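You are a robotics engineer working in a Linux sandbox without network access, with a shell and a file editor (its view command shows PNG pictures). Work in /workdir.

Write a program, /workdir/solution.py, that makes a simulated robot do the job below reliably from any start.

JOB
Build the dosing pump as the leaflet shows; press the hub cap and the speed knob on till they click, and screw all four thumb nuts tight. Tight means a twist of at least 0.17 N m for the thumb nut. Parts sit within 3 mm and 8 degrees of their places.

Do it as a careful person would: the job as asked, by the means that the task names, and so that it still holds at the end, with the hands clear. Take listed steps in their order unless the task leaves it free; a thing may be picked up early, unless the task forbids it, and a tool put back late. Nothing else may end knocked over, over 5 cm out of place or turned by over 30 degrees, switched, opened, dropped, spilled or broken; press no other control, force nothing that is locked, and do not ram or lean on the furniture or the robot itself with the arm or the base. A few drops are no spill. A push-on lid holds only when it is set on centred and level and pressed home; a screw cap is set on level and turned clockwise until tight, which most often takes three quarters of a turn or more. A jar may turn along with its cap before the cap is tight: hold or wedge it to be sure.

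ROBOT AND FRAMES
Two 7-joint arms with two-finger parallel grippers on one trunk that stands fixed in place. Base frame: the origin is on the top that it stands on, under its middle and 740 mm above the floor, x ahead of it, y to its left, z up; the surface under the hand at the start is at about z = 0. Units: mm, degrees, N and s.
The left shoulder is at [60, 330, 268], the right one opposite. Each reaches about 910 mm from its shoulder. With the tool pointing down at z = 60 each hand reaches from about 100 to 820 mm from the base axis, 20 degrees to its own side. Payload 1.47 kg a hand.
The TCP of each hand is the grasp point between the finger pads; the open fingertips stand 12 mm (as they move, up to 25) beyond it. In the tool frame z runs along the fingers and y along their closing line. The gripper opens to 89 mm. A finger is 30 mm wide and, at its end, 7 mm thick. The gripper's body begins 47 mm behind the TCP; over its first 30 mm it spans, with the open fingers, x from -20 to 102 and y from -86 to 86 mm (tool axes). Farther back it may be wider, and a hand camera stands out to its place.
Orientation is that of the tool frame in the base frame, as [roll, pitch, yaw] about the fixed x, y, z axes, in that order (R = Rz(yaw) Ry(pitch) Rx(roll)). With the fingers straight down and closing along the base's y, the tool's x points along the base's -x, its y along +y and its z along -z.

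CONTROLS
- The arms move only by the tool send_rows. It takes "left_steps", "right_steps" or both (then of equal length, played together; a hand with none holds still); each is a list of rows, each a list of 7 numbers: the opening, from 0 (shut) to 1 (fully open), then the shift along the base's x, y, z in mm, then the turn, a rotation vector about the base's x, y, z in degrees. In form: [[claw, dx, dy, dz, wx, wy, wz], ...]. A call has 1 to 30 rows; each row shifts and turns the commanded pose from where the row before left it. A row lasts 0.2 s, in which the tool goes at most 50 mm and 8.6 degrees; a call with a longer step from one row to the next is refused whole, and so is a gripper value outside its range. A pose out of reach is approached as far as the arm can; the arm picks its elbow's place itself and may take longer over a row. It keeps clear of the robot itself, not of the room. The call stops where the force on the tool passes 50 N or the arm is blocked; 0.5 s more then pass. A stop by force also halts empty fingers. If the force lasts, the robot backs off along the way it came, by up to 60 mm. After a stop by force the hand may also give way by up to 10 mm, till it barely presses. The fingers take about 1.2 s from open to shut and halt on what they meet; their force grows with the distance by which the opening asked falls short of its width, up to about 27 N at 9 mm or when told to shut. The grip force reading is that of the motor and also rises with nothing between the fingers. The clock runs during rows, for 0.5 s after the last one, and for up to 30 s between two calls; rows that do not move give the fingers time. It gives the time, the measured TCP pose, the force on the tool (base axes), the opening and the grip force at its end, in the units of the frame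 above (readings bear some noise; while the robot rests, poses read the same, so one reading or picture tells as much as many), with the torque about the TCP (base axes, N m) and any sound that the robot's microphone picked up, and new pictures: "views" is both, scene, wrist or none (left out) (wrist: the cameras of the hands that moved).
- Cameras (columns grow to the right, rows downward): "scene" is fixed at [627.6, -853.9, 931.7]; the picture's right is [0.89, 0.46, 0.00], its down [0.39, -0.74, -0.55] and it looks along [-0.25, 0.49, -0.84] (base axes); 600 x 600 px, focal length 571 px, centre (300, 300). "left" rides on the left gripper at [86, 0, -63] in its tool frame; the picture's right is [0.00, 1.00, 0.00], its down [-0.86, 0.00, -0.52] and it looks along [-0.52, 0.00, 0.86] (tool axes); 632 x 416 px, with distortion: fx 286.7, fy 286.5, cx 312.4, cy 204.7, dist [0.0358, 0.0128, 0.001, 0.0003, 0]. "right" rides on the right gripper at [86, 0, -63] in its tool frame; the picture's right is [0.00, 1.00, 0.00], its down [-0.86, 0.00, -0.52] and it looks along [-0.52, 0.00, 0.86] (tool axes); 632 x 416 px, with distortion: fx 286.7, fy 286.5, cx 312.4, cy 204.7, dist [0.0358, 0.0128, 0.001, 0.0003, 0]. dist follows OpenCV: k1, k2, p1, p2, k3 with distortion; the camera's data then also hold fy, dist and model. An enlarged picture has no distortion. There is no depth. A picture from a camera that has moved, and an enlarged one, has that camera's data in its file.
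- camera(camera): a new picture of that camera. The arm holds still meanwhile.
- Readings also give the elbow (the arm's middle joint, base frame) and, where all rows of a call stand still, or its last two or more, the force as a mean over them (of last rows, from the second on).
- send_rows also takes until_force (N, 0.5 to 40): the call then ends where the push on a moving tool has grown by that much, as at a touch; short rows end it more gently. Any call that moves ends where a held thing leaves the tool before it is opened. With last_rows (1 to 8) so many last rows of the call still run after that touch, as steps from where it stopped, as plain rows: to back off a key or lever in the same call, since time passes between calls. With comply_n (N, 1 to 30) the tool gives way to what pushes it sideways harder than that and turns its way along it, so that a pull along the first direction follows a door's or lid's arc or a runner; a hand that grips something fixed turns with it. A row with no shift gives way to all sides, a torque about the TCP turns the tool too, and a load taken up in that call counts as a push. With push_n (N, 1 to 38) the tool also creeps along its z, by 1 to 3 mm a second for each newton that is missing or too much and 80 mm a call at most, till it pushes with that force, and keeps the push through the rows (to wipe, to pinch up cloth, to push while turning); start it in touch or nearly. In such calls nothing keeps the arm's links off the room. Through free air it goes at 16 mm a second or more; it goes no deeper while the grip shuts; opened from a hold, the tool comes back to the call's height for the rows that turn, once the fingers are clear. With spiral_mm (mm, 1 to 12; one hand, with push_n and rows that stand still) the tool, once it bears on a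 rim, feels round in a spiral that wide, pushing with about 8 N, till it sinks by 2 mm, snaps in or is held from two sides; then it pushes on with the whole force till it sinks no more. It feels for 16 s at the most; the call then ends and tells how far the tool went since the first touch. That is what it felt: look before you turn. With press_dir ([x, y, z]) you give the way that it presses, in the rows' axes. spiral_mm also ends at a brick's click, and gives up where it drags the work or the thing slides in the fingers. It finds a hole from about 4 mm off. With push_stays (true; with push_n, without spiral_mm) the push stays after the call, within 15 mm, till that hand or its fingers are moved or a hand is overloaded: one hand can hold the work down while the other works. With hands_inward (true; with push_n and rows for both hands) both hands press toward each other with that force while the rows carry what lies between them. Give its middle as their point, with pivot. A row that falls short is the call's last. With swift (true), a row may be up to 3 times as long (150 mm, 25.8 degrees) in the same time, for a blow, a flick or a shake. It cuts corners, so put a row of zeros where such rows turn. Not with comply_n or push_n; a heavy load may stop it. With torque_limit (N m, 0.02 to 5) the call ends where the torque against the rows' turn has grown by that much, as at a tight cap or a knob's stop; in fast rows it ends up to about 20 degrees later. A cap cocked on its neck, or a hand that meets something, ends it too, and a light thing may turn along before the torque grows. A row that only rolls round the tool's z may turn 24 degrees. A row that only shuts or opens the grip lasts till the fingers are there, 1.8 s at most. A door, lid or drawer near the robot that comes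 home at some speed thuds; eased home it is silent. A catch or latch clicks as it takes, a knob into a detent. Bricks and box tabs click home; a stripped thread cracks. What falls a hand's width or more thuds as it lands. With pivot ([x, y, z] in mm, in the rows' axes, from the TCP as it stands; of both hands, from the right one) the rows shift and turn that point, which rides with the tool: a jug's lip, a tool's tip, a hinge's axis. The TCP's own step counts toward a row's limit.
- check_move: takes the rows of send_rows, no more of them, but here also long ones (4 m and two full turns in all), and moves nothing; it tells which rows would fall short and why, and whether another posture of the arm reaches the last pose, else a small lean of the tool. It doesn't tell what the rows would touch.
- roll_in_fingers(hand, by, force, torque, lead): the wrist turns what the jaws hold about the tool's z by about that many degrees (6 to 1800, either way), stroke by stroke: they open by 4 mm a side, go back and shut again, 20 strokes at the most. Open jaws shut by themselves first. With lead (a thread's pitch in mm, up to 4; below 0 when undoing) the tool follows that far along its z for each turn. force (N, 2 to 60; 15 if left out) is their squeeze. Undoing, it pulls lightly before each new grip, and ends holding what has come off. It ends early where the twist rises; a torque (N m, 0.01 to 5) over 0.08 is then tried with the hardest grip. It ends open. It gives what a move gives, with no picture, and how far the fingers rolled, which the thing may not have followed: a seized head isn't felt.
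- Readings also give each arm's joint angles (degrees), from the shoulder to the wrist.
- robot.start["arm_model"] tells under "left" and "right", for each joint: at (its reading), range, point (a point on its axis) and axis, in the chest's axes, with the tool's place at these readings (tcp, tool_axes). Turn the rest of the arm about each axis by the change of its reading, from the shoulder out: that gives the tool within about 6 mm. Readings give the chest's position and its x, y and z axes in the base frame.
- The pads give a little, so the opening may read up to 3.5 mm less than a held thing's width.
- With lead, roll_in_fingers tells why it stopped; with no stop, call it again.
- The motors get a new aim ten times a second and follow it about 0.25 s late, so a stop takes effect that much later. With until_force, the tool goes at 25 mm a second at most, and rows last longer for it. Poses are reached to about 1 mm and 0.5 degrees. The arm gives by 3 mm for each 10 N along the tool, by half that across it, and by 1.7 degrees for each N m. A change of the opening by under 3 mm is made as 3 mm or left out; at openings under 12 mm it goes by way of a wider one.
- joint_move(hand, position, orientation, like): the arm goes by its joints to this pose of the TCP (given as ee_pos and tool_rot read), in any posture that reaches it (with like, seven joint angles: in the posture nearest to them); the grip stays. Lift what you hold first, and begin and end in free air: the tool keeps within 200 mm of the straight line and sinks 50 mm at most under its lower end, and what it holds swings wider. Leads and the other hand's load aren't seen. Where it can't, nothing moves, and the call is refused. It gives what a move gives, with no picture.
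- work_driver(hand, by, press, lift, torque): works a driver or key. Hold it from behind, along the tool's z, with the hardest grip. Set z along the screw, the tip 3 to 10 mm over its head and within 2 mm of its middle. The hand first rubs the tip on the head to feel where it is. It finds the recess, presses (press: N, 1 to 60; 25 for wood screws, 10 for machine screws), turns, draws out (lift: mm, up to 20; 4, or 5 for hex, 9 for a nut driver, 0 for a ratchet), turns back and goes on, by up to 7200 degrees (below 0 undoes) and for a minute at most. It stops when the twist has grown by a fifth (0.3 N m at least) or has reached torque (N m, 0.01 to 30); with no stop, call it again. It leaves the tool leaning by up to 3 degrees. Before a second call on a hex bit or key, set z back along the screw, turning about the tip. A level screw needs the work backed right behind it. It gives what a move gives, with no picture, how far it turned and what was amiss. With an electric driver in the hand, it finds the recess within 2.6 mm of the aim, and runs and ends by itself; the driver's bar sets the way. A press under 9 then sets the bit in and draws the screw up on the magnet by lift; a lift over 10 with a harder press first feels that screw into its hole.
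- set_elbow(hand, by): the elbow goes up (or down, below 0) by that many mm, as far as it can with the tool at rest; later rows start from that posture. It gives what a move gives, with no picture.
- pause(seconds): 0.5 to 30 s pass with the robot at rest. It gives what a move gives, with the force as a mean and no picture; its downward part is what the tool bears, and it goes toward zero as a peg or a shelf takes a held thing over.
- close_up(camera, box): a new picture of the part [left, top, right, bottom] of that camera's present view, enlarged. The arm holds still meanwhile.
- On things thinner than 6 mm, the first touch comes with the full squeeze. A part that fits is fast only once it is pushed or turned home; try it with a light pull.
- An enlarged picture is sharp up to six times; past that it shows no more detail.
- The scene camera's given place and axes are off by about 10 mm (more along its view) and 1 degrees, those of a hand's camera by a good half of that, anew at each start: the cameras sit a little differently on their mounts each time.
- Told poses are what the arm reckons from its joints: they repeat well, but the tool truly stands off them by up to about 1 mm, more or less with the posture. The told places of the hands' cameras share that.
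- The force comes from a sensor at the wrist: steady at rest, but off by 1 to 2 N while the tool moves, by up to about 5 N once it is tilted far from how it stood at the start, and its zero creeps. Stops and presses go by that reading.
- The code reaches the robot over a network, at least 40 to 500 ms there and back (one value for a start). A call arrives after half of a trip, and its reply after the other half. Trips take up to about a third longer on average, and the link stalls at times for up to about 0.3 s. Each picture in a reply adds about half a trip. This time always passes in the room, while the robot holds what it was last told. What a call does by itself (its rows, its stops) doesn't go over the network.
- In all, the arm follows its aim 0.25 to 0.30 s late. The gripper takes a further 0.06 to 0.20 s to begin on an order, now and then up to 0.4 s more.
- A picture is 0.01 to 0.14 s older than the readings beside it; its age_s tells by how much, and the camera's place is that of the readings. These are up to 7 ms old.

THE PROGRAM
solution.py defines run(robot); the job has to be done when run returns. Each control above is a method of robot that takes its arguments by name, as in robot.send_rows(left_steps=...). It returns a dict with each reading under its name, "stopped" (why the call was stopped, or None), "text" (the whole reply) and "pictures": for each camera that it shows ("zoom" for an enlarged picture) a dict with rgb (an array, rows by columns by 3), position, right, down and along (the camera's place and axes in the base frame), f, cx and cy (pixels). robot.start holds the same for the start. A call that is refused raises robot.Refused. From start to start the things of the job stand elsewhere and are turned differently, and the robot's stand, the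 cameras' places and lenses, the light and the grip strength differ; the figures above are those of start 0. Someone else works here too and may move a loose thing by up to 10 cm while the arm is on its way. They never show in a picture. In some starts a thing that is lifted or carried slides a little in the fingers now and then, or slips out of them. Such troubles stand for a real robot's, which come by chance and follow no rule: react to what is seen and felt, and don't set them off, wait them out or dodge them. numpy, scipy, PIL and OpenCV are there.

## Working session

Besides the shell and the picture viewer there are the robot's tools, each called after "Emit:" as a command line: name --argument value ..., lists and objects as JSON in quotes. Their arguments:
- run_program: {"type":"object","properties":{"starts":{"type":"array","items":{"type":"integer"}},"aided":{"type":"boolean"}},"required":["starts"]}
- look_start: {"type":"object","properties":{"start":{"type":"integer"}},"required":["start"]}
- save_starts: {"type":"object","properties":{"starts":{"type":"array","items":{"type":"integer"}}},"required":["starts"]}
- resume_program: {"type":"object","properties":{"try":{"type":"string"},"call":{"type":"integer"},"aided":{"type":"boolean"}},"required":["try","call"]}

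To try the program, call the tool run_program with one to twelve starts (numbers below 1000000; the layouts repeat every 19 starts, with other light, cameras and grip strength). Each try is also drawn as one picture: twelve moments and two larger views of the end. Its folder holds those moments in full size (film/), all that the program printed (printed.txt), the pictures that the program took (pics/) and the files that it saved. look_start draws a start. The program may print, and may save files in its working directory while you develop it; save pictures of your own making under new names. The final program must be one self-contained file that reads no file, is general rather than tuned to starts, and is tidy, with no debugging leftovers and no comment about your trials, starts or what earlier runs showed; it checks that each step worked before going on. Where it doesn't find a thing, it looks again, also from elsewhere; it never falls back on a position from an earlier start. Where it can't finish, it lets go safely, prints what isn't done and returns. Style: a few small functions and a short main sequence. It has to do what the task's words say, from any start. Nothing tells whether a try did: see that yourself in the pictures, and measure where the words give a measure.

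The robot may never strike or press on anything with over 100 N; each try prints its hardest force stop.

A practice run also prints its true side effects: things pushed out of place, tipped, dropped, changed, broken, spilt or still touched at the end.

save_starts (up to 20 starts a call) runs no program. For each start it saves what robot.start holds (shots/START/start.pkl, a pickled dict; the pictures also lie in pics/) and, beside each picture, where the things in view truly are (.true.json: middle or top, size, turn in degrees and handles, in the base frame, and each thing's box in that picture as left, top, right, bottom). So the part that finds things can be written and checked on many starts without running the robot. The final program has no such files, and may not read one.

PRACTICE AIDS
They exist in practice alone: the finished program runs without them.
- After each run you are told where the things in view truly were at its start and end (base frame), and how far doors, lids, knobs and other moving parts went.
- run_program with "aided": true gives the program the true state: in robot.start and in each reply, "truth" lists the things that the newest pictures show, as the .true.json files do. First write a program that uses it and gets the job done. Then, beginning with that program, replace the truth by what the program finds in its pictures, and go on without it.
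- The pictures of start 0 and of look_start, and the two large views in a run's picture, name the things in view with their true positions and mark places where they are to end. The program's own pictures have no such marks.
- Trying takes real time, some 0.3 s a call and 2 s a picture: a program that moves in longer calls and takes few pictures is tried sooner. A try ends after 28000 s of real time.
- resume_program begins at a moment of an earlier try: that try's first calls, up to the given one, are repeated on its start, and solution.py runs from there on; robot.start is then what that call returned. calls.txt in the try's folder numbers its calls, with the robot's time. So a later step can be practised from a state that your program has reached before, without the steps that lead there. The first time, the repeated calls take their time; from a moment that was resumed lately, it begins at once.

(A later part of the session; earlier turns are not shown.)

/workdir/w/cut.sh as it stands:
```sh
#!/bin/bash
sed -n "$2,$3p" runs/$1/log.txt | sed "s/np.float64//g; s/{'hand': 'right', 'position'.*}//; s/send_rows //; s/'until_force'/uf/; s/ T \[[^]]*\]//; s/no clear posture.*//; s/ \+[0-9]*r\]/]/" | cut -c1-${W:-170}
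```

Emit:
run_program --starts '[251,260,261,264,249,254,257,258,259,265,256,262]'

```text
start 251: the program ran to its end; ended at 2280 s after 1051 calls; force stops 0; side effects: none; picture: runs/056_start251/film.png
truly, at the start (base frame, mm): pump motor middle [261.0, -340.0, 69.0], turned 35.0 degrees; thrust washer middle [255.0, -122.0, 22.0], turned -46.0 degrees; drive disc middle [155.0, -17.0, 25.0], turned -46.0 degrees; roller middle [302.0, -15.0, 10.0], turned 16.0 degrees; roller middle [75.0, -216.0, 10.0], turned 63.0 degrees; keeper disc middle [207.0, -71.0, 24.0], turned -46.0 degrees; track housing middle [446.0, -232.0, 28.0], turned -38.0 degrees; inlet fitting middle [603.0, -547.0, 27.0], turned -134.0 degrees; outlet fitting middle [735.0, -585.0, 15.0], turned -135.0 degrees; pump cover middle [653.0, -438.0, 30.0], turned -46.0 degrees; hub cap middle [398.0, -140.0, 7.0], turned 66.0 degrees; speed knob middle [138.0, -254.0, 9.0], turned 48.0 degrees; thumb nut middle [694.0, -602.0, 8.0], turned 128.0 degrees; thumb nut middle [511.0, -639.0, 8.0], turned 96.0 degrees; thumb nut middle [502.0, -431.0, 8.0], turned -155.0 degrees; thumb nut middle [554.0, -341.0, 8.0], turned 159.0 degrees
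truly, at the end (base frame, mm): pump motor middle [261.0, -340.0, 69.0], turned 35.0 degrees; keeper disc middle [236.0, -358.0, 98.0], turned 155.0 degrees; track housing middle [237.0, -358.0, 90.0], turned 35.0 degrees; inlet fitting middle [257.0, -416.0, 102.0], turned 35.0 degrees; outlet fitting middle [286.0, -396.0, 102.0], turned 35.0 degrees; pump cover middle [236.0, -358.0, 128.0], turned -55.0 degrees; hub cap middle [237.0, -357.0, 110.0], turned 86.0 degrees; speed knob middle [314.0, -303.0, 72.0], turned 28.0 degrees; thumb nut middle [227.0, -413.0, 131.0], turned 107.0 degrees; thumb nut middle [292.0, -367.0, 131.0], turned 81.0 degrees; thumb nut middle [181.0, -347.0, 131.0], turned -153.0 degrees; thumb nut middle [246.0, -301.0, 131.0], turned 134.0 degrees; dosing pump leaflet middle [569.0, -54.0, 133.0], turned -54.0 degrees; cover parts board middle [631.0, -494.0, 10.0], turned -46.0 degrees
Trying again, since the part has slipped out of the fingers.
Trying again, since the thrust washer was not gripped.
Trying again, since the part has slipped out of the fingers.
Trying again, since the part has slipped out of the fingers.
The pump is built.

start 260: the program ran to its end; ended at 2649 s after 1298 calls; force stops 0; side effects: none; picture: runs/056_start260/film.png
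truly, at the start (base frame, mm): pump motor middle [322.0, -295.0, 69.0], turned -45.0 degrees; drive disc middle [164.0, 14.0, 25.0], turned -45.0 degrees; roller middle [187.0, -296.0, 10.0], turned -63.0 degrees; roller pin middle [149.0, -70.0, 22.0], turned -45.0 degrees; roller middle [199.0, -336.0, 10.0], turned -138.0 degrees; roller pin middle [185.0, -106.0, 22.0], turned -45.0 degrees; roller middle [300.0, -114.0, 22.0], turned -19.0 degrees; keeper disc middle [217.0, -39.0, 24.0], turned -45.0 degrees; track housing middle [474.0, -403.0, 28.0], turned -32.0 degrees; inlet fitting middle [508.0, -558.0, 27.0], turned 113.0 degrees; outlet fitting middle [598.0, -333.0, 15.0], turned 56.0 degrees; pump cover middle [635.0, -458.0, 30.0], turned -45.0 degrees; hub cap middle [355.0, 43.0, 7.0], turned -164.0 degrees; speed knob middle [82.0, -68.0, 21.0], turned -42.0 degrees; thumb nut middle [807.0, -527.0, 8.0], turned 139.0 degrees; thumb nut middle [546.0, -263.0, 8.0], turned -141.0 degrees
truly, at the end (base frame, mm): pump motor middle [322.0, -295.0, 69.0], turned -45.0 degrees; keeper disc middle [301.0, -273.0, 98.0], turned -45.0 degrees; track housing middle [301.0, -274.0, 90.0], turned -45.0 degrees; inlet fitting middle [246.0, -304.0, 102.0], turned -45.0 degrees; outlet fitting middle [272.0, -329.0, 102.0], turned -45.0 degrees; pump cover middle [301.0, -273.0, 128.0], turned -44.0 degrees; hub cap middle [300.0, -274.0, 110.0], turned 77.0 degrees; speed knob middle [367.0, -340.0, 72.0], turned -39.0 degrees; thumb nut middle [300.0, -330.0, 131.0], turned 126.0 degrees; thumb nut middle [357.0, -273.0, 131.0], turned -108.0 degrees; thumb nut middle [300.0, -217.0, 131.0], turned 119.0 degrees; thumb nut middle [244.0, -274.0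, 131.0], turned -7.0 degrees; dosing pump leaflet middle [595.0, -105.0, 133.0], turned -45.0 degrees; cover parts board middle [614.0, -515.0, 10.0], turned -45.0 degrees
Trying again, since the track housing is not where it was.
The pump is built.

start 261: the program ran to its end; ended at 1753 s after 784 calls; force stops 0; side effects: none; picture: runs/056_start261/film.png
truly, at the start (base frame, mm): pump motor middle [322.0, -311.0, 69.0], turned -49.0 degrees; thrust washer middle [276.0, -120.0, 22.0], turned -45.0 degrees; drive disc middle [173.0, -18.0, 25.0], turned -45.0 degrees; roller middle [325.0, -148.0, 10.0], turned 71.0 degrees; roller middle [363.0, -165.0, 10.0], turned -81.0 degrees; keeper disc middle [226.0, -71.0, 24.0], turned -45.0 degrees; track housing middle [455.0, -456.0, 28.0], turned -48.0 degrees; inlet fitting middle [639.0, -333.0, 15.0], turned 148.0 degrees; outlet fitting middle [615.0, -567.0, 27.0], turned -135.0 degrees; pump cover middle [634.0, -479.0, 30.0], turned -43.0 degrees; hub cap middle [173.0, -168.0, 19.0], turned -42.0 degrees; thumb nut middle [559.0, -396.0, 8.0], turned -69.0 degrees; thumb nut middle [523.0, -312.0, 8.0], turned -51.0 degrees; thumb nut middle [720.0, -528.0, 20.0], turned -40.0 degrees; thumb nut middle [709.0, -627.0, 8.0], turned 26.0 degrees; dosing pump leaflet middle [487.0, -70.0, 133.0], turned -44.0 degrees
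truly, at the end (base frame, mm): pump motor middle [322.0, -311.0, 69.0], turned -49.0 degrees; roller middle [282.0, -282.0, 85.0], turned -58.0 degrees; keeper disc middle [302.0, -288.0, 98.0], turned -50.0 degrees; track housing middle [302.0, -289.0, 90.0], turned -49.0 degrees; inlet fitting middle [246.0, -315.0, 102.0], turned -49.0 degrees; outlet fitting middle [269.0, -342.0, 102.0], turned -49.0 degrees; pump cover middle [302.0, -289.0, 128.0], turned -49.0 degrees; hub cap middle [302.0, -289.0, 110.0], turned -137.0 degrees; speed knob middle [364.0, -359.0, 72.0], turned -2.0 degrees; thumb nut middle [298.0, -345.0, 131.0], turned -56.0 degrees; thumb nut middle [305.0, -232.0, 131.0], turned -74.0 degrees; thumb nut middle [358.0, -292.0, 131.0], turned -37.0 degrees; thumb nut middle [245.0, -285.0, 131.0], turned -18.0 degrees; cover parts board middle [615.0, -536.0, 10.0], turned -43.0 degrees; dosing pump leaflet middle [487.0, -70.0, 133.0], turned -44.0 degrees
Trying again, since the hub cap was not gripped.
Trying again, since the part has slipped out of the fingers.
The pump is built.

start 264: the program ran to its end; ended at 833 s after 378 calls; force stops 0; side effects: none; picture: runs/056_start264/film.png
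truly, at the start (base frame, mm): pump motor middle [342.0, -306.0, 69.0], turned -44.0 degrees; thrust washer middle [253.0, -114.0, 22.0], turned -45.0 degrees; drive disc middle [151.0, -11.0, 25.0], turned -45.0 degrees; roller pin middle [101.0, -60.0, 22.0], turned -45.0 degrees; roller pin middle [136.0, -96.0, 22.0], turned -45.0 degrees; roller pin middle [171.0, -131.0, 22.0], turned -45.0 degrees; roller middle [299.0, -446.0, 10.0], turned -3.0 degrees; keeper disc middle [203.0, -64.0, 24.0], turned -45.0 degrees; track housing middle [469.0, -426.0, 28.0], turned 30.0 degrees; inlet fitting middle [804.0, -517.0, 15.0], turned 112.0 degrees; outlet fitting middle [515.0, -689.0, 15.0], turned -29.0 degrees; pump cover middle [603.0, -496.0, 30.0], turned -45.0 degrees; speed knob middle [211.0, -355.0, 9.0], turned 160.0 degrees; thumb nut middle [372.0, -526.0, 8.0], turned -173.0 degrees; thumb nut middle [564.0, -390.0, 8.0], turned -120.0 degrees; thumb nut middle [714.0, -624.0, 8.0], turned -76.0 degrees
truly, at the end (base frame, mm): pump motor middle [342.0, -306.0, 69.0], turned -44.0 degrees; thrust washer middle [399.0, -736.0, 2.0], turned -129.0 degrees; drive disc middle [151.0, -11.0, 25.0], turned -45.0 degrees; roller pin middle [101.0, -60.0, 22.0], turned -45.0 degrees; roller pin middle [136.0, -96.0, 22.0], turned -45.0 degrees; roller middle [90.0, -221.0, 10.0], turned -21.0 degrees; roller pin middle [171.0, -131.0, 22.0], turned -45.0 degrees; roller middle [299.0, -446.0, 10.0], turned -3.0 degrees; keeper disc middle [203.0, -64.0, 24.0], turned -45.0 degrees; track housing middle [469.0, -426.0, 28.0], turned 30.0 degrees; inlet fitting middle [804.0, -517.0, 15.0], turned 112.0 degrees; outlet fitting middle [515.0, -689.0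, 15.0], turned -29.0 degrees; pump cover middle [603.0, -496.0, 30.0], turned -45.0 degrees; hub cap middle [165.0, -225.0, 19.0], turned -49.0 degrees; speed knob middle [211.0, -355.0, 9.0], turned 160.0 degrees; thumb nut middle [372.0, -526.0, 8.0], turned -173.0 degrees
Trying again, since the part has slipped out of the fingers.
Trying again, since the thrust washer was not gripped.
Trying again, since the thrust washer was not gripped.
Trying again, since the thrust washer was not gripped.
Trying again, since the thrust washer was not gripped.
Stopped, since the thrust washer was not gripped. Not done: thrust washer, drive disc, roller pin, roller pin, roller pin, roller, roller, roller, keeper disc, hub cap, track housing, inlet fitting, outlet fitting, cover, thumb nut, thumb nut, thumb nut, thumb nut, speed knob

start 249: the program ran to its end; ended at 1812 s after 745 calls; force stops 0; side effects: none; picture: runs/056_start249/film.png
truly, at the start (base frame, mm): pump motor middle [280.0, -396.0, 69.0], turned -134.0 degrees; thrust washer middle [280.0, -187.0, 22.0], turned -50.0 degrees; drive disc middle [186.0, -77.0, 25.0], turned -50.0 degrees; roller pin middle [133.0, -122.0, 22.0], turned -50.0 degrees; roller middle [185.0, -294.0, 22.0], turned -101.0 degrees; roller pin middle [165.0, -160.0, 22.0], turned -50.0 degrees; roller middle [215.0, -262.0, 22.0], turned 162.0 degrees; roller pin middle [197.0, -198.0, 22.0], turned -50.0 degrees; keeper disc middle [234.0, -134.0, 24.0], turned -50.0 degrees; track housing middle [491.0, -372.0, 28.0], turned 43.0 degrees; inlet fitting middle [464.0, -615.0, 15.0], turned 76.0 degrees; outlet fitting middle [776.0, -582.0, 15.0], turned 40.0 degrees; pump cover middle [659.0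, -483.0, 30.0], turned -46.0 degrees; speed knob middle [139.0, 59.0, 9.0], turned 171.0 degrees; thumb nut middle [427.0, -259.0, 8.0], turned -24.0 degrees; thumb nut middle [415.0, -508.0, 8.0], turned 49.0 degrees
truly, at the end (base frame, mm): pump motor middle [281.0, -396.0, 69.0], turned -134.0 degrees; thrust washer middle [302.0, -374.0, 64.0], turned 41.0 degrees; keeper disc middle [302.0, -375.0, 98.0], turned -134.0 degrees; track housing middle [302.0, -374.0, 90.0], turned -134.0 degrees; inlet fitting middle [272.0, -320.0, 102.0], turned -134.0 degrees; outlet fitting middle [247.0, -346.0, 102.0], turned -134.0 degrees; pump cover middle [301.0, -374.0, 128.0], turned -44.0 degrees; hub cap middle [301.0, -375.0, 110.0], turned 1.0 degrees; speed knob middle [236.0, -442.0, 72.0], turned 141.0 degrees; thumb nut middle [358.0, -374.0, 131.0], turned -70.0 degrees; thumb nut middle [245.0, -376.0, 131.0], turned 47.0 degrees; thumb nut middle [300.0, -318.0, 131.0], turned -134.0 degrees; thumb nut middle [302.0, -431.0, 131.0], turned 52.0 degrees; cover parts board middle [637.0, -539.0, 10.0], turned -46.0 degrees
The pump is built.

start 254: the program ran to its end; ended at 2016 s after 974 calls; force stops 0; side effects: none; picture: runs/056_start254/film.png
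truly, at the start (base frame, mm): pump motor middle [387.0, -298.0, 69.0], turned 139.0 degrees; thrust washer middle [276.0, -120.0, 22.0], turned -45.0 degrees; drive disc middle [173.0, -18.0, 25.0], turned -45.0 degrees; roller pin middle [124.0, -67.0, 22.0], turned -45.0 degrees; roller middle [261.0, -173.0, 22.0], turned 92.0 degrees; roller pin middle [159.0, -103.0, 22.0], turned -45.0 degrees; roller pin middle [194.0, -138.0, 22.0], turned -45.0 degrees; roller middle [322.0, -69.0, 10.0], turned 2.0 degrees; keeper disc middle [226.0, -71.0, 24.0], turned -45.0 degrees; track housing middle [219.0, -385.0, 28.0], turned -107.0 degrees; inlet fitting middle [558.0, -361.0, 15.0], turned -92.0 degrees; outlet fitting middle [720.0, -407.0, 15.0], turned -42.0 degrees; pump cover middle [631.0, -461.0, 30.0], turned -44.0 degrees; hub cap middle [252.0, -1.0, 7.0], turned 144.0 degrees; speed knob middle [127.0, -264.0, 9.0], turned 162.0 degrees; thumb nut middle [668.0, -317.0, 8.0], turned 116.0 degrees
truly, at the end (base frame, mm): pump motor middle [387.0, -299.0, 69.0], turned 139.0 degrees; thrust washer middle [409.0, -318.0, 64.0], turned -131.0 degrees; roller pin middle [431.0, -322.0, 87.0], turned -177.0 degrees; roller pin middle [404.0, -298.0, 87.0], turned -174.0 degrees; roller middle [396.0, -334.0, 85.0], turned 66.0 degrees; keeper disc middle [410.0, -318.0, 98.0], turned -100.0 degrees; track housing middle [410.0, -318.0, 90.0], turned 140.0 degrees; inlet fitting middle [462.0, -285.0, 102.0], turned 140.0 degrees; outlet fitting middle [434.0, -262.0, 102.0], turned 140.0 degrees; pump cover middle [410.0, -318.0, 128.0], turned -41.0 degrees; hub cap middle [410.0, -318.0, 110.0], turned -46.0 degrees; speed knob middle [338.0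, -257.0, 72.0], turned 95.0 degrees; thumb nut middle [353.0, -322.0, 131.0], turned 89.0 degrees; thumb nut middle [414.0, -374.0, 131.0], turned 177.0 degrees; thumb nut middle [405.0, -262.0, 131.0], turned 40.0 degrees; thumb nut middle [466.0, -314.0, 131.0], turned -43.0 degrees
The pump is built.

start 257: the program ran to its end; ended at 1771 s after 949 calls; force stops 0; side effects: none; picture: runs/056_start257/film.png
truly, at the start (base frame, mm): pump motor middle [332.0, -304.0, 69.0], turned -45.0 degrees; thrust washer middle [276.0, -120.0, 22.0], turned -45.0 degrees; roller pin middle [124.0, -67.0, 22.0], turned -45.0 degrees; roller middle [187.0, 73.0, 10.0], turned -53.0 degrees; roller pin middle [159.0, -102.0, 22.0], turned -45.0 degrees; roller middle [147.0, -258.0, 9.0], turned -53.0 degrees; roller pin middle [194.0, -138.0, 22.0], turned -45.0 degrees; roller middle [124.0, -225.0, 10.0], turned 179.0 degrees; keeper disc middle [226.0, -71.0, 24.0], turned -45.0 degrees; track housing middle [452.0, -418.0, 28.0], turned -41.0 degrees; inlet fitting middle [735.0, -423.0, 15.0], turned -152.0 degrees; outlet fitting middle [363.0, -514.0, 15.0], turned 99.0 degrees; pump cover middle [654.0, -449.0, 30.0], turned -47.0 degrees; speed knob middle [395.0, -179.0, 9.0], turned 33.0 degrees; thumb nut middle [762.0, -551.0, 8.0], turned -59.0 degrees; thumb nut middle [530.0, -351.0, 8.0], turned -5.0 degrees
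truly, at the end (base frame, mm): pump motor middle [332.0, -304.0, 69.0], turned -45.0 degrees; keeper disc middle [311.0, -282.0, 98.0], turned -45.0 degrees; track housing middle [311.0, -283.0, 90.0], turned -45.0 degrees; inlet fitting middle [256.0, -312.0, 102.0], turned -45.0 degrees; outlet fitting middle [281.0, -337.0, 102.0], turned -45.0 degrees; pump cover middle [311.0, -283.0, 128.0], turned -45.0 degrees; hub cap middle [311.0, -283.0, 110.0], turned -138.0 degrees; speed knob middle [377.0, -349.0, 72.0], turned -27.0 degrees; thumb nut middle [310.0, -339.0, 131.0], turned -40.0 degrees; thumb nut middle [254.0, -282.0, 131.0], turned -8.0 degrees; thumb nut middle [311.0, -226.0, 131.0], turned -10.0 degrees; thumb nut middle [367.0, -283.0, 131.0], turned 76.0 degrees; cover parts board middle [631.0, -505.0, 10.0], turned -47.0 degrees; dosing pump leaflet middle [507.0, -39.0, 133.0], turned -45.0 degrees
The pump is built.

start 258: the program ran to its end; ended at 2353 s after 843 calls; force stops 0; side effects: none; picture: runs/056_start258/film.png
truly, at the start (base frame, mm): pump motor middle [332.0, -304.0, 69.0], turned -45.0 degrees; thrust washer middle [269.0, -105.0, 22.0], turned -44.0 degrees; drive disc middle [164.0, -6.0, 25.0], turned -44.0 degrees; roller middle [103.0, -209.0, 10.0], turned -121.0 degrees; roller middle [114.0, 43.0, 10.0], turned 38.0 degrees; roller middle [199.0, -340.0, 10.0], turned 144.0 degrees; keeper disc middle [219.0, -57.0, 24.0], turned -44.0 degrees; track housing middle [505.0, -407.0, 28.0], turned -32.0 degrees; inlet fitting middle [420.0, -535.0, 15.0], turned -149.0 degrees; outlet fitting middle [563.0, -669.0, 11.0], turned -116.0 degrees; pump cover middle [651.0, -491.0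, 30.0], turned -41.0 degrees; hub cap middle [425.0, -253.0, 7.0], turned 74.0 degrees; speed knob middle [273.0, -380.0, 9.0], turned 74.0 degrees; thumb nut middle [686.0, -353.0, 8.0], turned -112.0 degrees; thumb nut middle [538.0, -560.0, 20.0], turned 9.0 degrees; thumb nut middle [764.0, -432.0, 8.0], turned -102.0 degrees
truly, at the end (base frame, mm): pump motor middle [331.0, -304.0, 69.0], turned -46.0 degrees; thrust washer middle [310.0, -283.0, 64.0], turned -135.0 degrees; roller middle [316.0, -303.0, 85.0], turned 163.0 degrees; keeper disc middle [310.0, -283.0, 98.0], turned -46.0 degrees; track housing middle [310.0, -283.0, 90.0], turned -46.0 degrees; inlet fitting middle [255.0, -311.0, 102.0], turned -46.0 degrees; outlet fitting middle [280.0, -336.0, 102.0], turned -46.0 degrees; pump cover middle [310.0, -282.0, 128.0], turned -46.0 degrees; hub cap middle [310.0, -283.0, 110.0], turned 29.0 degrees; speed knob middle [376.0, -350.0, 72.0], turned 158.0 degrees; thumb nut middle [311.0, -226.0, 131.0], turned -131.0 degrees; thumb nut middle [367.0, -283.0, 131.0], turned 28.0 degrees; thumb nut middle [254.0, -282.0, 131.0], turned -95.0 degrees; thumb nut middle [309.0, -339.0, 131.0], turned -53.0 degrees; dosing pump leaflet middle [548.0, -73.0, 133.0], turned -29.0 degrees; cover parts board middle [633.0, -548.0, 10.0], turned -41.0 degrees
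The pump is built.

start 259: the program ran to its end; ended at 2415 s after 990 calls; force stops 0; side effects: none; picture: runs/056_start259/film.png
truly, at the start (base frame, mm): pump motor middle [280.0, -359.0, 69.0], turned 128.0 degrees; thrust washer middle [270.0, -124.0, 22.0], turned -46.0 degrees; drive disc middle [170.0, -19.0, 25.0], turned -46.0 degrees; roller pin middle [119.0, -67.0, 22.0], turned -46.0 degrees; roller middle [110.0, 48.0, 10.0], turned 27.0 degrees; roller pin middle [154.0, -104.0, 22.0], turned -46.0 degrees; roller middle [79.0, -9.0, 9.0], turned 45.0 degrees; roller pin middle [188.0, -140.0, 22.0], turned -46.0 degrees; keeper disc middle [221.0, -73.0, 24.0], turned -46.0 degrees; track housing middle [447.0, -441.0, 28.0], turned -46.0 degrees; inlet fitting middle [771.0, -519.0, 9.0], turned -130.0 degrees; outlet fitting middle [511.0, -634.0, 15.0], turned 105.0 degrees; pump cover middle [668.0, -413.0, 30.0], turned -42.0 degrees; hub cap middle [533.0, -404.0, 7.0], turned 174.0 degrees; speed knob middle [418.0, -159.0, 9.0], turned 172.0 degrees; thumb nut middle [620.0, -490.0, 20.0], turned -46.0 degrees
truly, at the end (base frame, mm): pump motor middle [280.0, -359.0, 69.0], turned 129.0 degrees; roller pin middle [296.0, -362.0, 87.0], turned -177.0 degrees; keeper disc middle [299.0, -383.0, 98.0], turned -111.0 degrees; track housing middle [298.0, -382.0, 90.0], turned 129.0 degrees; inlet fitting middle [356.0, -360.0, 102.0], turned 129.0 degrees; outlet fitting middle [334.0, -332.0, 102.0], turned 129.0 degrees; pump cover middle [299.0, -383.0, 128.0], turned -52.0 degrees; hub cap middle [299.0, -383.0, 111.0], turned 138.0 degrees; speed knob middle [240.0, -309.0, 72.0], turned 150.0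 degrees; thumb nut middle [243.0, -376.0, 131.0], turned -57.0 degrees; thumb nut middle [355.0, -389.0, 131.0], turned -29.0 degrees; thumb nut middle [292.0, -439.0, 131.0], turned -75.0 degrees; thumb nut middle [305.0, -326.0, 131.0], turned 22.0 degrees; dosing pump leaflet middle [533.0, -32.0, 133.0], turned -53.0 degrees; cover parts board middle [649.0, -470.0, 10.0], turned -42.0 degrees
Trying again, since the part has slipped out of the fingers.
Trying again, since the part has slipped out of the fingers.
Trying again, since the part has slipped out of the fingers.
Trying again, since the part has slipped out of the fingers.
Trying again, since the roller pin was not gripped.
The pump is built.

start 265: the program ran to its end; ended at 1820 s after 765 calls; force stops 0; side effects: none; picture: runs/056_start265/film.png
truly, at the start (base frame, mm): pump motor middle [337.0, -289.0, 69.0], turned 15.0 degrees; thrust washer middle [226.0, -132.0, 22.0], turned -44.0 degrees; drive disc middle [122.0, -31.0, 25.0], turned -44.0 degrees; roller pin middle [73.0, -82.0, 22.0], turned -44.0 degrees; roller middle [358.0, -86.0, 10.0], turned 58.0 degrees; roller pin middle [109.0, -116.0, 22.0], turned -44.0 degrees; roller middle [217.0, -380.0, 10.0], turned -58.0 degrees; roller pin middle [145.0, -151.0, 22.0], turned -44.0 degrees; roller middle [290.0, -94.0, 9.0], turned 124.0 degrees; keeper disc middle [176.0, -83.0, 24.0], turned -44.0 degrees; track housing middle [413.0, -460.0, 28.0], turned -52.0 degrees; inlet fitting middle [678.0, -615.0, 15.0], turned 173.0 degrees; outlet fitting middle [514.0, -674.0, 15.0], turned -110.0 degrees; pump cover middle [628.0, -463.0, 30.0], turned -46.0 degrees; speed knob middle [291.0,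 13.0, 9.0], turned -109.0 degrees; thumb nut middle [563.0, -536.0, 20.0], turned -155.0 degrees
truly, at the end (base frame, mm): pump motor middle [337.0, -289.0, 69.0], turned 15.0 degrees; roller middle [303.0, -276.0, 85.0], turned -2.0 degrees; roller middle [294.0, -312.0, 85.0], turned -174.0 degrees; keeper disc middle [309.0, -297.0, 98.0], turned 135.0 degrees; track housing middle [309.0, -297.0, 90.0], turned 15.0 degrees; inlet fitting middle [306.0, -359.0, 102.0], turned 15.0 degrees; outlet fitting middle [341.0, -350.0, 102.0], turned 15.0 degrees; pump cover middle [308.0, -296.0, 128.0], turned -75.0 degrees; hub cap middle [308.0, -297.0, 110.0], turned -152.0 degrees; speed knob middle [399.0, -273.0, 72.0], turned -169.0 degrees; thumb nut middle [259.0, -268.0, 131.0], turned -157.0 degrees; thumb nut middle [279.0, -346.0, 131.0], turned -129.0 degrees; thumb nut middle [337.0, -248.0, 131.0], turned -8.0 degrees; thumb nut middle [357.0, -325.0, 131.0], turned 88.0 degrees; dosing pump leaflet middle [564.0, -88.0, 133.0], turned -50.0 degrees; cover parts board middle [606.0, -519.0, 10.0], turned -46.0 degrees
The pump is built.

start 256: the program ran to its end; ended at 2160 s after 947 calls; force stops 0; side effects: none; picture: runs/056_start256/film.png
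truly, at the start (base frame, mm): pump motor middle [274.0, -403.0, 69.0], turned 23.0 degrees; thrust washer middle [276.0, -120.0, 22.0], turned -45.0 degrees; drive disc middle [173.0, -18.0, 25.0], turned -45.0 degrees; roller middle [280.0, 7.0, 10.0], turned -24.0 degrees; roller middle [313.0, -44.0, 10.0], turned -134.0 degrees; roller middle [85.0, -195.0, 10.0], turned -81.0 degrees; keeper disc middle [226.0, -71.0, 24.0], turned -45.0 degrees; track housing middle [511.0, -319.0, 28.0], turned 71.0 degrees; inlet fitting middle [722.0, -569.0, 15.0], turned 26.0 degrees; outlet fitting middle [782.0, -479.0, 9.0], turned -63.0 degrees; pump cover middle [635.0, -458.0, 30.0], turned -45.0 degrees; hub cap middle [263.0, 64.0, 7.0], turned 13.0 degrees; speed knob middle [375.0, -124.0, 9.0], turned -127.0 degrees; thumb nut middle [554.0, -585.0, 20.0], turned 12.0 degrees; thumb nut middle [480.0, -602.0, 8.0], turned -138.0 degrees; thumb nut middle [440.0, -238.0, 8.0], turned -155.0 degrees
truly, at the end (base frame, mm): pump motor middle [274.0, -403.0, 69.0], turned 23.0 degrees; keeper disc middle [247.0, -415.0, 98.0], turned 145.0 degrees; track housing middle [247.0, -415.0, 90.0], turned 23.0 degrees; inlet fitting middle [254.0, -477.0, 102.0], turned 23.0 degrees; outlet fitting middle [288.0, -462.0, 102.0], turned 23.0 degrees; pump cover middle [247.0, -415.0, 128.0], turned -67.0 degrees; hub cap middle [246.0, -415.0, 110.0], turned -83.0 degrees; speed knob middle [332.0, -378.0, 72.0], turned -101.0 degrees; thumb nut middle [267.0, -362.0, 131.0], turned 11.0 degrees; thumb nut middle [299.0, -436.0, 131.0], turned -28.0 degrees; thumb nut middle [194.0, -394.0, 131.0], turned 137.0 degrees; thumb nut middle [225.0, -468.0, 131.0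], turned -153.0 degrees; cover parts board middle [614.0, -515.0, 10.0], turned -45.0 degrees; dosing pump leaflet middle [633.0, -118.0, 133.0], turned -50.0 degrees
Trying again, since the outlet fitting is not where it was.
Trying again, since the arm fell short.
Trying again, since the arm fell short.
Trying again, since the part has slipped out of the fingers.
The pump is built.

start 262: the program ran to its end; ended at 1830 s after 721 calls; force stops 0; side effects: none; picture: runs/056_start262/film.png
truly, at the start (base frame, mm): pump motor middle [354.0, -285.0, 69.0], turned -70.0 degrees; thrust washer middle [276.0, -120.0, 22.0], turned -45.0 degrees; drive disc middle [173.0, -18.0, 25.0], turned -45.0 degrees; roller pin middle [124.0, -67.0, 22.0], turned -45.0 degrees; roller middle [318.0, -77.0, 10.0], turned 102.0 degrees; roller pin middle [159.0, -102.0, 22.0], turned -45.0 degrees; roller pin middle [194.0, -138.0, 22.0], turned -45.0 degrees; roller middle [57.0, -173.0, 10.0], turned 6.0 degrees; keeper disc middle [226.0, -71.0, 24.0], turned -45.0 degrees; track housing middle [436.0, -475.0, 28.0], turned -43.0 degrees; inlet fitting middle [764.0, -588.0, 9.0], turned -97.0 degrees; outlet fitting middle [566.0, -686.0, 27.0], turned -89.0 degrees; pump cover middle [627.0, -543.0, 30.0], turned -55.0 degrees; hub cap middle [406.0, -105.0, 7.0], turned -123.0 degrees; speed knob middle [241.0, 29.0, 9.0], turned 94.0 degrees; thumb nut middle [521.0, -373.0, 8.0], turned -70.0 degrees
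truly, at the end (base frame, mm): pump motor middle [354.0, -285.0, 69.0], turned -71.0 degrees; roller pin middle [341.0, -277.0, 87.0], turned -41.0 degrees; keeper disc middle [345.0, -257.0, 98.0], turned -71.0 degrees; track housing middle [345.0, -257.0, 90.0], turned -71.0 degrees; inlet fitting middle [283.0, -259.0, 102.0], turned -71.0 degrees; outlet fitting middle [295.0, -293.0, 102.0], turned -71.0 degrees; pump cover middle [344.0, -257.0, 128.0], turned -70.0 degrees; hub cap middle [344.0, -257.0, 110.0], turned -89.0 degrees; speed knob middle [376.0, -345.0, 72.0], turned -7.0 degrees; thumb nut middle [369.0, -206.0, 131.0], turned -59.0 degrees; thumb nut middle [320.0, -308.0, 131.0], turned -87.0 degrees; thumb nut middle [395.0, -281.0, 131.0], turned -171.0 degrees; thumb nut middle [293.0, -232.0, 131.0], turned 160.0 degrees; dosing pump leaflet middle [556.0, -43.0, 133.0], turned -40.0 degrees; cover parts board middle [595.0, -594.0, 10.0], turned -55.0 degrees
The pump is built.
```

```bash
cd /workdir; n=$(grep -n "=== STEP 0" runs/056_start264/log.txt | cut -d: -f1); w/cut.sh 056_start264 $n 400 | grep -v "check:\|KEEPER\|DRIVE" | head -120; grep calibrated runs/056*/log.txt | cut -c1-220
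```

```text
[ 109   253s] === STEP 0 thrust washer
[ 112   258s] direct thrust washer (251.4,-114.7,22.5 y0.1 l0.0) ('pick', '(251.4,-114.7,47.8 roll252 tilt-0.0 wr288)', 'turn', 180)
[ 116   268s]   travel -> (251.9,-114.2,107.6 roll252 tilt0.1 wr289) [ 50. -25.  -2. 162.  -1.  42. -71.]
[ 117   268s]   fit#93 WASHER (251.8,-115.5,22.5 y-60.1 l0.0) d=[ 0.35 -0.78  0.  ] t=[ 0.    0.   -0.15] share=0.79 spread=0.77 len=261
[ 119   272s]   n=13 {uf: 6} [ 252.  -115.3   48. ] w 36.0 F [-0.1 -0.1 -0.3] 
[ 119   272s]   feel left 0.4 off goal [0.22 0.15 0.23] [ 0.09  0.05 -0.02]
[ 120   274s]   n=2 {} [ 252.  -115.2   47.9] w 0.0 F [-0.3  0.1 -0.3] stopped in row 1 (right hand): the held thing left the tool; the commanded pose is now the measured
Trying again, since the part has slipped out of the fingers.
[ 126   285s]   joint_move n=0  [367.6  11.3 340.2] w 6.0 F [-0.1 -0.3 -0.4] J [ 38.  -4.   9. 103.   0.  81.  -1.] 
[ 128   289s]   travel -> (251.1,-114.5,131.3 roll179 tilt-0.1 wr289) [ 39. -29.  10. 160.   6.  48.  -4.]
[ 129   289s]   fit#94 WASHER (251.4,-115.6,14.5 y-0.2 l0.0) d=[-0.02 -0.98  0.  ] t=[ 0.    0.   -0.15] share=0.34 spread=0.34 len=191
[ 129   289s]   fit#95 WASHER (254.5,-112.7,22.5 y0.0 l0.0) d=[3.07 1.98 0.  ] t=[0.   0.   0.04] share=0.74 spread=0.73 len=266
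[ 129   289s]   fit#96 WASHER (254.5,-112.7,22.5 y0.1 l0.0) d=[ 0. -0.  0.] t=[0.   0.   0.03] share=0.74 spread=0.73 len=266
[ 129   289s] noted thrust washer (254.5,-112.7,22.5 y0.1 l0.0)
[ 129   289s] examine thrust washer [ 251.43 -114.67   14.5 ] -> ('thrust washer', array([ 254.51, -112.69,   24.5 ]), '(254.5,-112.7,22.5 y0.1 l0.0)')
[ 132   292s] direct thrust washer (254.5,-112.7,22.5 y0.1 l0.0) ('pick', '(254.5,-112.7,47.8 roll102 tilt-0.0 wr292)', 'turn', 180)
[ 136   298s]   set_elbow n=0 {'hand': 'right', 'by': 200} [ 255.1 -112.4  108.4] w 36.0 F [ 0.  -0.1  0. ] J [ 45. -24.   3. 162.   2.  42.  77.] OOR: row 1
[ 136   298s]   travel -> (255.1,-112.4,108.4 roll102 tilt0.2 wr292) [ 45. -24.   3. 162.   2.  42.  77.]
[ 137   298s]   fit#97 WASHER (255.4,-112.7,22.5 y150.1 l0.0) d=[ 0.91 -0.04  0.  ] t=[0.   0.   0.05] share=0.86 spread=0.84 len=259
[ 139   303s]   n=13 {uf: 6} [ 255.5 -112.3   48. ] w 36.0 F [-0.1 -0.1 -0.4] 
[ 139   303s]   feel left 0.5 off goal [0.08 0.43 0.23] [-0.01 -0.22 -0.02]
Trying again, since the thrust washer was not gripped.
[ 146   317s]   joint_move n=0  [366.5  12.2 340.7] w 5.2 F [ 0.   0.  -0.6] J [ 54.  -4.  -6. 103.  -0.  81.   0.] 
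[ 148   320s]   travel -> (254.8,-112.5,131.1 roll180 tilt-0.3 wr294) [ 47. -27.   1. 160.   0.  48.  -0.]
[ 149   320s]   fit#98 WASHER (257.8,-102.5,14.5 y0.0 l0.0) d=[ 3.26 10.22  0.  ] t=[0.   0.   0.04] share=0.36 spread=0.36 len=228
[ 149   320s]   fit#99 WASHER (259.2,-100.2,22.5 y-0.0 l0.0) d=[ 4.7  12.49  0.  ] t=[ 0.    0.   -0.05] share=0.35 spread=0.34 len=266
[ 149   320s]   fit#100 WASHER (259.0,-102.0,20.9 y1.8 l26.2) d=[ 4.38 11.54  0.94] t=[-47.86  -4.23   0.1 ] share=0.74 spread=0.73 len=267
[ 149   320s]   fit#101 WASHER (259.0,-102.0,21.0 y1.8 l26.2) d=[0.01 0.02 0.05] t=[ 0.01 -0.04  0.04] share=0.74 spread=0.73 len=267
[ 149   320s] noted thrust washer (259.0,-102.0,21.0 y1.8 l26.2)
[ 149   320s] examine thrust washer [ 254.51 -112.69   14.5 ] -> ('thrust washer', array([ 258.9 , -101.13,   22.75]), '(259.0,-102.0,21.0 y1.8 l26.2)')
[ 150   324s] direct thrust washer (259.0,-102.0,21.0 y1.8 l26.2) None
[ 151   324s] righting thrust washer (259.0,-102.0,21.0 y1.8 l26.2) ('pick', '(258.2,-96.9,47.8 roll213 tilt-33.0 wr430)', 'w', (30.1), 'tipping', 26, 'cost', (7.7))
[ 154   331s]   travel -> (253.0,-63.6,98.5 roll211 tilt-33.1 wr459) [ 57.   7.   9. 132. -20.  70. -22.]
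[ 155   331s]   fit#102 WASHER (259.3,-102.4,21.0 y0.8 l26.2) d=[ 0.23 -0.4   0.  ] t=[-0.    0.   -1.03] share=0.82 spread=0.80 len=255
[ 157   336s]   n=13 {uf: 6} [258.6 -97.6  47.4] w 36.0 F [-0.2  0.  -0.4] 
[ 157   336s]   feel left 0.5 off goal [ 0.11 -0.35 -0.38] [-0.09 -0.1   0.13]
Trying again, since the thrust washer was not gripped.
[ 164   349s]   joint_move n=0  [355.6  22.5 339.7] w 6.0 F [-0.1  0.  -0.5] J [ 48.  -4.   1. 103.   0.  81.  -0.] 
[ 167   355s]   set_elbow n=0 {'hand': 'right', 'by': 200} [ 605.9 -550.8  287.2] w 6.0 F [-0.1  0.1 -0.8] J [  8.   5. -31. 112.   4.  39.  -3.] OOR: row 1
[ 167   355s]   travel -> (605.9,-550.8,287.2 roll180 tilt25.2 wr461) [  8.   5. -31. 112.   4.  39.  -3.]
[ 170   358s]   travel -> (646.6,-380.8,286.7 roll179 tilt24.8 wr463) [ 16.   4. -22. 111.   2.  40.  -1.]
[ 173   360s]   travel -> (416.1,-459.7,336.4 roll180 tilt25.2 wr251) [  6. -42. -20. 142. -21.  55.  17.]
[ 176   364s]   travel -> (397.0,-270.7,341.5 roll180 tilt19.9 wr240) [ 24. -44. -10. 141. -10.  63.   9.]
[ 179   367s]   travel -> (286.9,-103.2,311.0 roll179 tilt19.8 wr219) [ 45. -49.   0. 149.   0.  60.   0.]
[ 182   369s]   travel -> (176.3,-9.4,291.6 roll180 tilt20.1 wr238) [ 61. -44.   8. 150.   8.  55.  -6.]
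[ 185   372s]   travel -> (72.3,-150.2,303.1 roll150 tilt10.3 wr132) [ 66. -75.  12. 154.  10.  90.   6.]
[ 186   372s] large HOUSING (464.9,-428.3,2.5 y30.3 l0.0)
[ 190   384s]   set_elbow n=0 {'hand': 'right', 'by': 200} [ 463.9 -427.   204.1] w 6.0 F [-0.1  0.  -0.6] J [ 16. -10. -28. 130.  -6.  58.   5.] OOR: row 1
[ 190   384s]   travel -> (463.9,-427.0,204.1 roll180 tilt0.1 wr415) [ 16. -10. -28. 130.  -6.  58.   5.]
[ 191   384s]   fit#103 HOUSING (467.8,-426.2,2.5 y30.5 l0.0) d=[2.88 2.06 0.  ] t=[ 0.    0.   30.52] share=0.71 spread=0.71 len=1026
[ 191   384s]   fit#104 HOUSING (467.8,-426.2,2.5 y30.5 l0.0) d=[-0. -0.  0.] t=[0. 0. 0.] share=0.71 spread=0.71 len=1026
[ 191   384s]   fit#105 HOUSING (467.7,-426.2,2.5 y120.5 l0.0) d=[-0.03 -0.02  0.  ] t=[ 0.    0.   -0.02] share=0.64 spread=0.63 len=1027
[ 191   384s]   fit#106 HOUSING (467.8,-426.2,2.5 y-149.5 l0.0) d=[-0.01 -0.02  0.  ] t=[ 0.    0.   -0.02] share=0.65 spread=0.64 len=1021
[ 191   384s]   fit#107 HOUSING (467.8,-426.2,2.5 y-59.5 l0.0) d=[ 0. -0.  0.] t=[ 0.    0.   -0.02] share=0.63 spread=0.63 len=1020
[ 191   384s]   fit#108 HOUSING (467.8,-426.2,2.5 y30.5 l0.0) d=[0. 0. 0.] t=[0. 0. 0.] share=0.71 spread=0.71 len=1026
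[ 191   384s] noted track housing (467.8,-426.2,2.5 y30.5 l0.0)
[ 191   384s] examine track housing [ 464.89 -428.28    2.5 ] -> ('track housing', array([ 467.76, -426.22,   30.5 ]), '(467.8,-426.2,2.5 y30.5 l0.0)')
[ 191   384s] large COVER (599.7,-498.4,22.5 y45.4 l0.0)
[ 194   391s]   set_elbow n=0 {'hand': 'right', 'by': 200} [ 599.9 -499.   201.3] w 6.0 F [-0.1  0.  -0.6] J [-12.  20.  -6.  96.   2.  65.  -2.] OOR: row 1
[ 194   391s]   travel -> (599.9,-499.0,201.3 roll180 tilt-0.3 wr567) [-12.  20.  -6.  96.   2.  65.  -2.]
[ 195   391s]   fit#109 COVER (601.2,-495.7,14.5 y45.9 l0.0) d=[1.48 2.7  0.  ] t=[ 0.    0.   45.93] share=0.40 spread=0.39 len=729
[ 195   391s]   fit#110 COVER (601.6,-496.5,22.5 y46.0 l0.0) d=[1.88 1.83 0.  ] t=[ 0.  0. 46.] share=0.83 spread=0.83 len=728
[ 195   391s]   fit#111 COVER (601.6,-496.5,22.5 y46.0 l0.0) d=[0. 0. 0.] t=[0. 0. 0.] share=0.83 spread=0.83 len=728
[ 195   391s] noted cover (601.6,-496.5,22.5 y46.0 l0.0)
[ 195   391s] examine cover [ 599.71 -498.35   22.5 ] -> ('cover', array([ 601.59, -496.52,   32.5 ]), '(601.6,-496.5,22.5 y46.0 l0.0)')
[ 198   398s]   set_elbow n=0 {'hand': 'right', 'by': 200} [203.3 -67.5 155.7] w 6.0 F [ 0.  -0.3 -0.7] J [ 42. -30.  19. 156.  12.  54. -10.] OOR: row 1
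[ 198   398s]   travel -> (203.3,-67.5,155.7 roll180 tilt-0.1 wr300) [ 42. -30.  19. 156.  12.  54. -10.]
[ 199   398s] noted keeper disc (202.2,-65.1,22.5 y75.8 l0.0)
[ 199   398s] examine keeper disc [203.68 -67.52  22.5 ] -> ('keeper disc', array([202.23, -65.09,  26.  ]), '(202.2,-65.1,22.5 y75.8 l0.0)')
[ 201   403s]   travel -> (151.1,-16.5,156.3 roll180 tilt0.1 wr326) [ 48. -25.  25. 151.  13.  52. -11.]
[ 202   403s] noted drive disc (149.9,-12.4,22.5 y75.8 l0.0)
[ 202   403s] examine drive disc [150.04 -15.1   22.5 ] -> ('drive disc', array([149.87, -12.42,  27.  ]), '(149.9,-12.4,22.5 y75.8 l0.0)')
[ 204   408s]   travel -> (253.7,-116.0,139.9 roll180 tilt0.0 wr289) [ 34. -30.  14. 160.   9.  50.  -8.]
[ 205   408s]   fit#118 WASHER (257.6,-103.8,14.5 y-0.1 l0.0) d=[ 3.88 12.67  0.  ] t=[ 0.    0.   -0.12] share=0.37 spread=0.36 len=228
[ 205   408s]   fit#119 WASHER (259.0,-101.7,22.5 y0.2 l0.0) d=[ 5.28 14.71 -0.  ] t=[0.   0.   0.15] share=0.34 spread=0.33 len=267
[ 205   408s]   fit#120 WASHER (259.0,-103.5,21.3 y2.2 l28.2) d=[ 5.09 13.88  1.33] t=[-49.85  -4.69   0.31] share=0.73 spread=0.72 len=266
[ 205   408s]   fit#121 WASHER (259.0,-103.5,21.4 y2.4 l28.3) d=[0.03 0.03 0.1 ] t=[-0.04 -0.01  0.19] share=0.73 spread=0.72 len=266
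[ 205   408s] noted thrust washer (259.0,-103.5,21.4 y2.4 l28.3)
[ 205   408s] examine thrust washer [ 253.73 -116.45   22.5 ] -> ('thrust washer', array([ 258.85, -102.54,   23.2 ]), '(259.0,-103.5,21.4 y2.4 l28.3)')
[ 207   411s]   travel -> (101.2,-64.8,142.9 roll180 tilt0.3 wr267) [ 58. -38.  25. 163.  18.  54. -15.]
[ 208   411s]   fit#122 PIN (100.3,-57.9,14.5 y-0.1 l0.0) d=[-0.85  7.22  0.  ] t=[ 0.    0.   -0.06] share=0.52 spread=0.50 len=78
[ 208   411s]   fit#123 PIN (99.8,-61.8,6.5 y0.3 l0.0) d=[-1.32  3.33  0.  ] t=[0.   0.   0.25] share=0.74 spread=0.69 len=78
[ 208   411s]   fit#124 PIN (99.8,-61.8,6.5 y0.4 l0.0) d=[-0.    0.01 -0.  ] t=[0.   0.   0.12] share=0.73 spread=0.68 len=78
[ 208   411s] noted roller pin (99.8,-61.8,6.5 y0.4 l0.0)
[ 208   411s] examine roller pin [101.11 -65.16   6.5 ] -> ('roller pin', array([ 99.79, -61.81,  24.5 ]), '(99.8,-61.8,6.5 y0.4 l0.0)')
[ 210   414s]   travel -> (136.6,-99.0,142.8 roll180 tilt-0.2 wr244) [ 53. -44.  20. 166.  17.  58. -14.]
[ 211   414s]   fit#125 PIN (136.0,-93.0,14.5 y0.3 l0.0) d=[-0.82  7.12  0.  ] t=[0.   0.   0.32] share=0.47 spread=0.45 len=80
[ 211   414s]   fit#126 PIN (134.8,-96.7,6.5 y-0.3 l0.0) d=[-2.08  3.38  0.  ] t=[ 0.    0.   -0.26] share=0.66 spread=0.62 len=78
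[ 211   414s]   fit#127 PIN (134.8,-96.7,6.5 y-0.4 l0.0) d=[-0.    0.01  0.  ] t=[ 0.    0.   -0.12] share=0.65 spread=0.61 len=78
[ 211   414s] noted roller pin (134.8,-96.7,6.5 y-0.4 l0.0)
[ 211   414s] examine roller pin [ 136.87 -100.11    6.5 ] -> ('roller pin', array([134.78, -96.72,  24.5 ]), '(134.8,-96.7,6.5 y-0.4 l0.0)')
[ 213   416s]   travel -> (172.7,-134.8,143.1 roll180 tilt0.4 wr223) [ 46. -50.  16. 170.  14.  60. -11.]
[ 214   416s]   fit#128 PIN (172.0,-128.4,14.5 y-0.1 l0.0) d=[-0.66  6.62  0.  ] t=[ 0.    0.   -0.13] share=0.44 spread=0.42 len=80
[ 214   416s]   fit#129 PIN (170.0,-131.9,6.5 y-0.2 l0.0) d=[-2.59  3.14  0.  ] t=[ 0.    0.   -0.17] share=0.66 spread=0.61 len=76
[ 214   416s]   fit#130 PIN (170.0,-131.9,6.5 y-0.3 l0.0) d=[ 0.   -0.01 -0.  ] t=[ 0.    0.   -0.08] share=0.65 spread=0.61 len=76
[ 214   416s] noted roller pin (170.0,-131.9,6.5 y-0.3 l0.0)
[ 214   416s] examine roller pin [ 172.62 -135.06    6.5 ] -> ('roller pin', array([ 170.04, -131.92,   24.5 ]), '(170.0,-131.9,6.5 y-0.3 l0.0)')
[ 216   423s]   travel -> (194.2,-202.1,127.4 roll180 tilt-20.3 wr289) [ 32. -33.  12. 162.   6.  71.  -6.]
[ 217   423s]   fit#131 CAP (163.4,-225.1,14.5 y-0.2 l0.0) d=[-2.62  3.87  0.  ] t=[ 0.    0.   -0.25] share=0.72 spread=0.70 len=148
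[ 217   423s]   fit#132 CAP (163.4,-225.1,14.5 y-0.5 l0.0) d=[-0. -0.  0.] t=[ 0.    0.   -0.25] share=0.72 spread=0.70 len=148
[ 217   423s] noted hub cap (163.4,-225.1,14.5 y-0.5 l0.0)
[ 217   423s] examine hub cap [ 166.  -229.    14.5] -> ('hub cap', array([ 163.38, -225.13,   21.  ]), '(163.4,-225.1,14.5 y-0.5 l0.0)')
[ 219   432s]   travel -> (676.6,-607.6,118.1 roll180 tilt20.1 wr573) [-13.  35. -13.  96.  13.  31.  -8.]
[ 220   432s]   fit#133 NUT (712.2,-624.2,2.5 y-0.1 l0.0) d=[0.2  0.77 0.  ] t=[ 0.   0.  -0.1] share=0.83 spread=0.82 len=199
[ 220   432s]   fit#134 ROLLER (711.1,-616.3,11.5 y27.4 l90.0) d=[ 3.69 -0.15 -1.  ] t=[88.12 21.5  21.5 ] share=0.25 spread=0.24 len=108
[ 220   432s]   fit#135 ROLLER (703.1,-621.5,10.7 y69.4 l72.0) d=[ 0.21  0.67 -0.26] t=[-40.24 -15.96  38.84] share=0.28 spread=0.25 len=154
[ 220   432s]   fit#136 NUT (712.2,-624.2,2.5 y-0.2 l0.0) d=[0. 0. 0.] t=[ 0.    0.   -0.08] share=0.83 spread=0.82 len=199
[ 220   432s]   fit#137 ROLLER (703.1,-621.5,10.6 y69.6 l72.2) d=[-0.   -0.01 -0.12] t=[-0.04  0.21  0.16] share=0.28 spread=0.25 len=154
[ 220   432s] noted thumb nut (712.2,-624.2,2.5 y-0.2 l0.0)
[ 220   432s] examine thumb nut [ 712.  -625.     2.5] -> ('thumb nut', array([ 712.21, -624.23,   10.5 ]), '(712.2,-624.2,2.5 y-0.2 l0.0)')
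[ 222   442s]   travel -> (560.7,-392.5,124.8 roll180 tilt-0.0 wr505) [  2.  14.  -9. 118.   3.  48.  -2.]
[ 223   442s]   fit#138 NUT (563.3,-390.8,2.5 y0.0 l0.0) d=[3.34 0.21 0.  ] t=[0.   0.   0.02] share=0.79 spread=0.77 len=212
[ 223   442s]   fit#139 ROLLER (562.3,-382.8,11.5 y9.0 l90.0) d=[ 3.91 -1.63 -1.  ] t=[89.8   7.04  7.04] share=0.37 spread=0.29 len=146
[ 223   442s]   fit#140 ROLLER (558.6,-398.6,11.9 y139.6 l73.7) d=[4.19 0.22 0.39] t=[-37.26 -40.33 127.02] share=0.37 spread=0.35 len=156
[ 223   442s]   fit#141 NUT (563.3,-390.8,2.5 y0.0 l0.0) d=[0. 0. 0.] t=[0.   0.   0.02] share=0.78 spread=0.77 len=212
[ 223   442s]   fit#142 ROLLER (559.2,-398.8,12.2 y142.2 l73.3) d=[0.12 0.04 0.41] t=[-0.18 -0.98  2.77] share=0.37 spread=0.34 len=156
[ 223   442s] noted thumb nut (563.3,-390.8,2.5 y0.0 l0.0)
[ 223   442s] examine thumb nut [ 560.  -391.     2.5] -> ('thumb nut', array([ 563.34, -390.79,   10.5 ]), '(563.3,-390.8,2.5 y0.0 l0.0)')
[ 225   449s]   travel -> (572.1,-323.2,124.8 roll180 tilt0.0 wr512) [  6.  15.  -5. 116.   2.  49.  -1.]
[ 226   449s]   fit#143 NUT (575.2,-322.4,2.5 y0.2 l0.0) d=[3.24 0.65 0.  ] t=[0.  0.  0.2] share=0.74 spread=0.73 len=212
runs/056_start249/log.txt:[  43    53s  105r] calibrated [-4.76 -1.96  3.81] [ 0.28 -0.69 -0.59] motor (301.3,-374.8,0.8 y-134.0 l0.0) centre [ 280.46 -396.39   69.84]
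runs/056_start251/log.txt:[  43    54s   77r] calibrated [-0.28  1.09  4.44] [ 0.38 -0.18  0.39] motor (235.7,-356.9,1.1 y34.6 l0.0) centre [ 260.39 -339.85   70.15]
runs/056_start254/log.txt:[  43    63s  116r] calibrated [0.57 1.64 4.91] [ 0.25 -0.56  0.01] motor (410.7,-318.3,0.2 y139.5 l0.0) centre [ 387.88 -298.81   69.19]
runs/056_start256/log.txt:[  43    52s  102r] calibrated [5.66 2.12 4.04] [-0.12  0.69  0.67] motor (245.6,-415.0,0.4 y23.4 l0.0) centre [ 273.14 -403.09   69.41]
runs/056_start257/log.txt:[  49    58s  108r] calibrated [-1.22  5.01 -7.16] [ 0.18 -0.06 -0.  ] motor (310.9,-282.3,1.1 y-44.9 l0.0) centre [ 332.12 -303.47   70.06]
runs/056_start258/log.txt:[  43    67s  105r] calibrated [-5.2  -1.83 -7.4 ] [ 0.28  0.27 -0.22] motor (310.6,-282.7,0.4 y-44.6 l0.0) centre [ 331.94 -303.79   69.38]
runs/056_start259/log.txt:[  44    62s  113r] calibrated [0.5  0.29 7.27] [ 0.29 -0.07  0.1 ] motor (298.5,-383.4,0.6 y128.4 l0.0) centre [ 279.87 -359.87   69.56]
runs/056_start260/log.txt:[  44    50s  108r] calibrated [ 5.09 -4.29 -2.26] [-0.4  -0.4  -0.25] motor (300.2,-273.9,0.1 y-44.6 l0.0) centre [ 321.51 -294.98   69.05]
runs/056_start261/log.txt:[  44    51s  106r] calibrated [ 2.2   0.21 -1.64] [ 0.44 -0.11  0.12] motor (301.7,-289.3,0.1 y-48.7 l0.0) centre [ 321.52 -311.81   69.14]
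runs/056_start262/log.txt:[  44    57s   86r] calibrated [-4.2   3.61 -1.82] [-0.18 -0.01 -0.39] motor (344.1,-256.2,0.7 y-70.8 l0.0) centre [ 353.91 -284.52   69.75]
runs/056_start264/log.txt:[  43    55s   90r] calibrated [-4.49  1.96  6.84] [ 0.54  0.68 -0.06] motor (319.0,-285.6,2.5 y-43.1 l0.0) centre [ 340.89 -306.06   71.5 ]
runs/056_start265/log.txt:[  45    54s   85r] calibrated [-4.64 -6.86 -2.87] [-0.07  0.2  -0.4 ] motor (307.4,-297.0,0.6 y14.9 l0.0) centre [ 336.45 -289.33   69.56]
```

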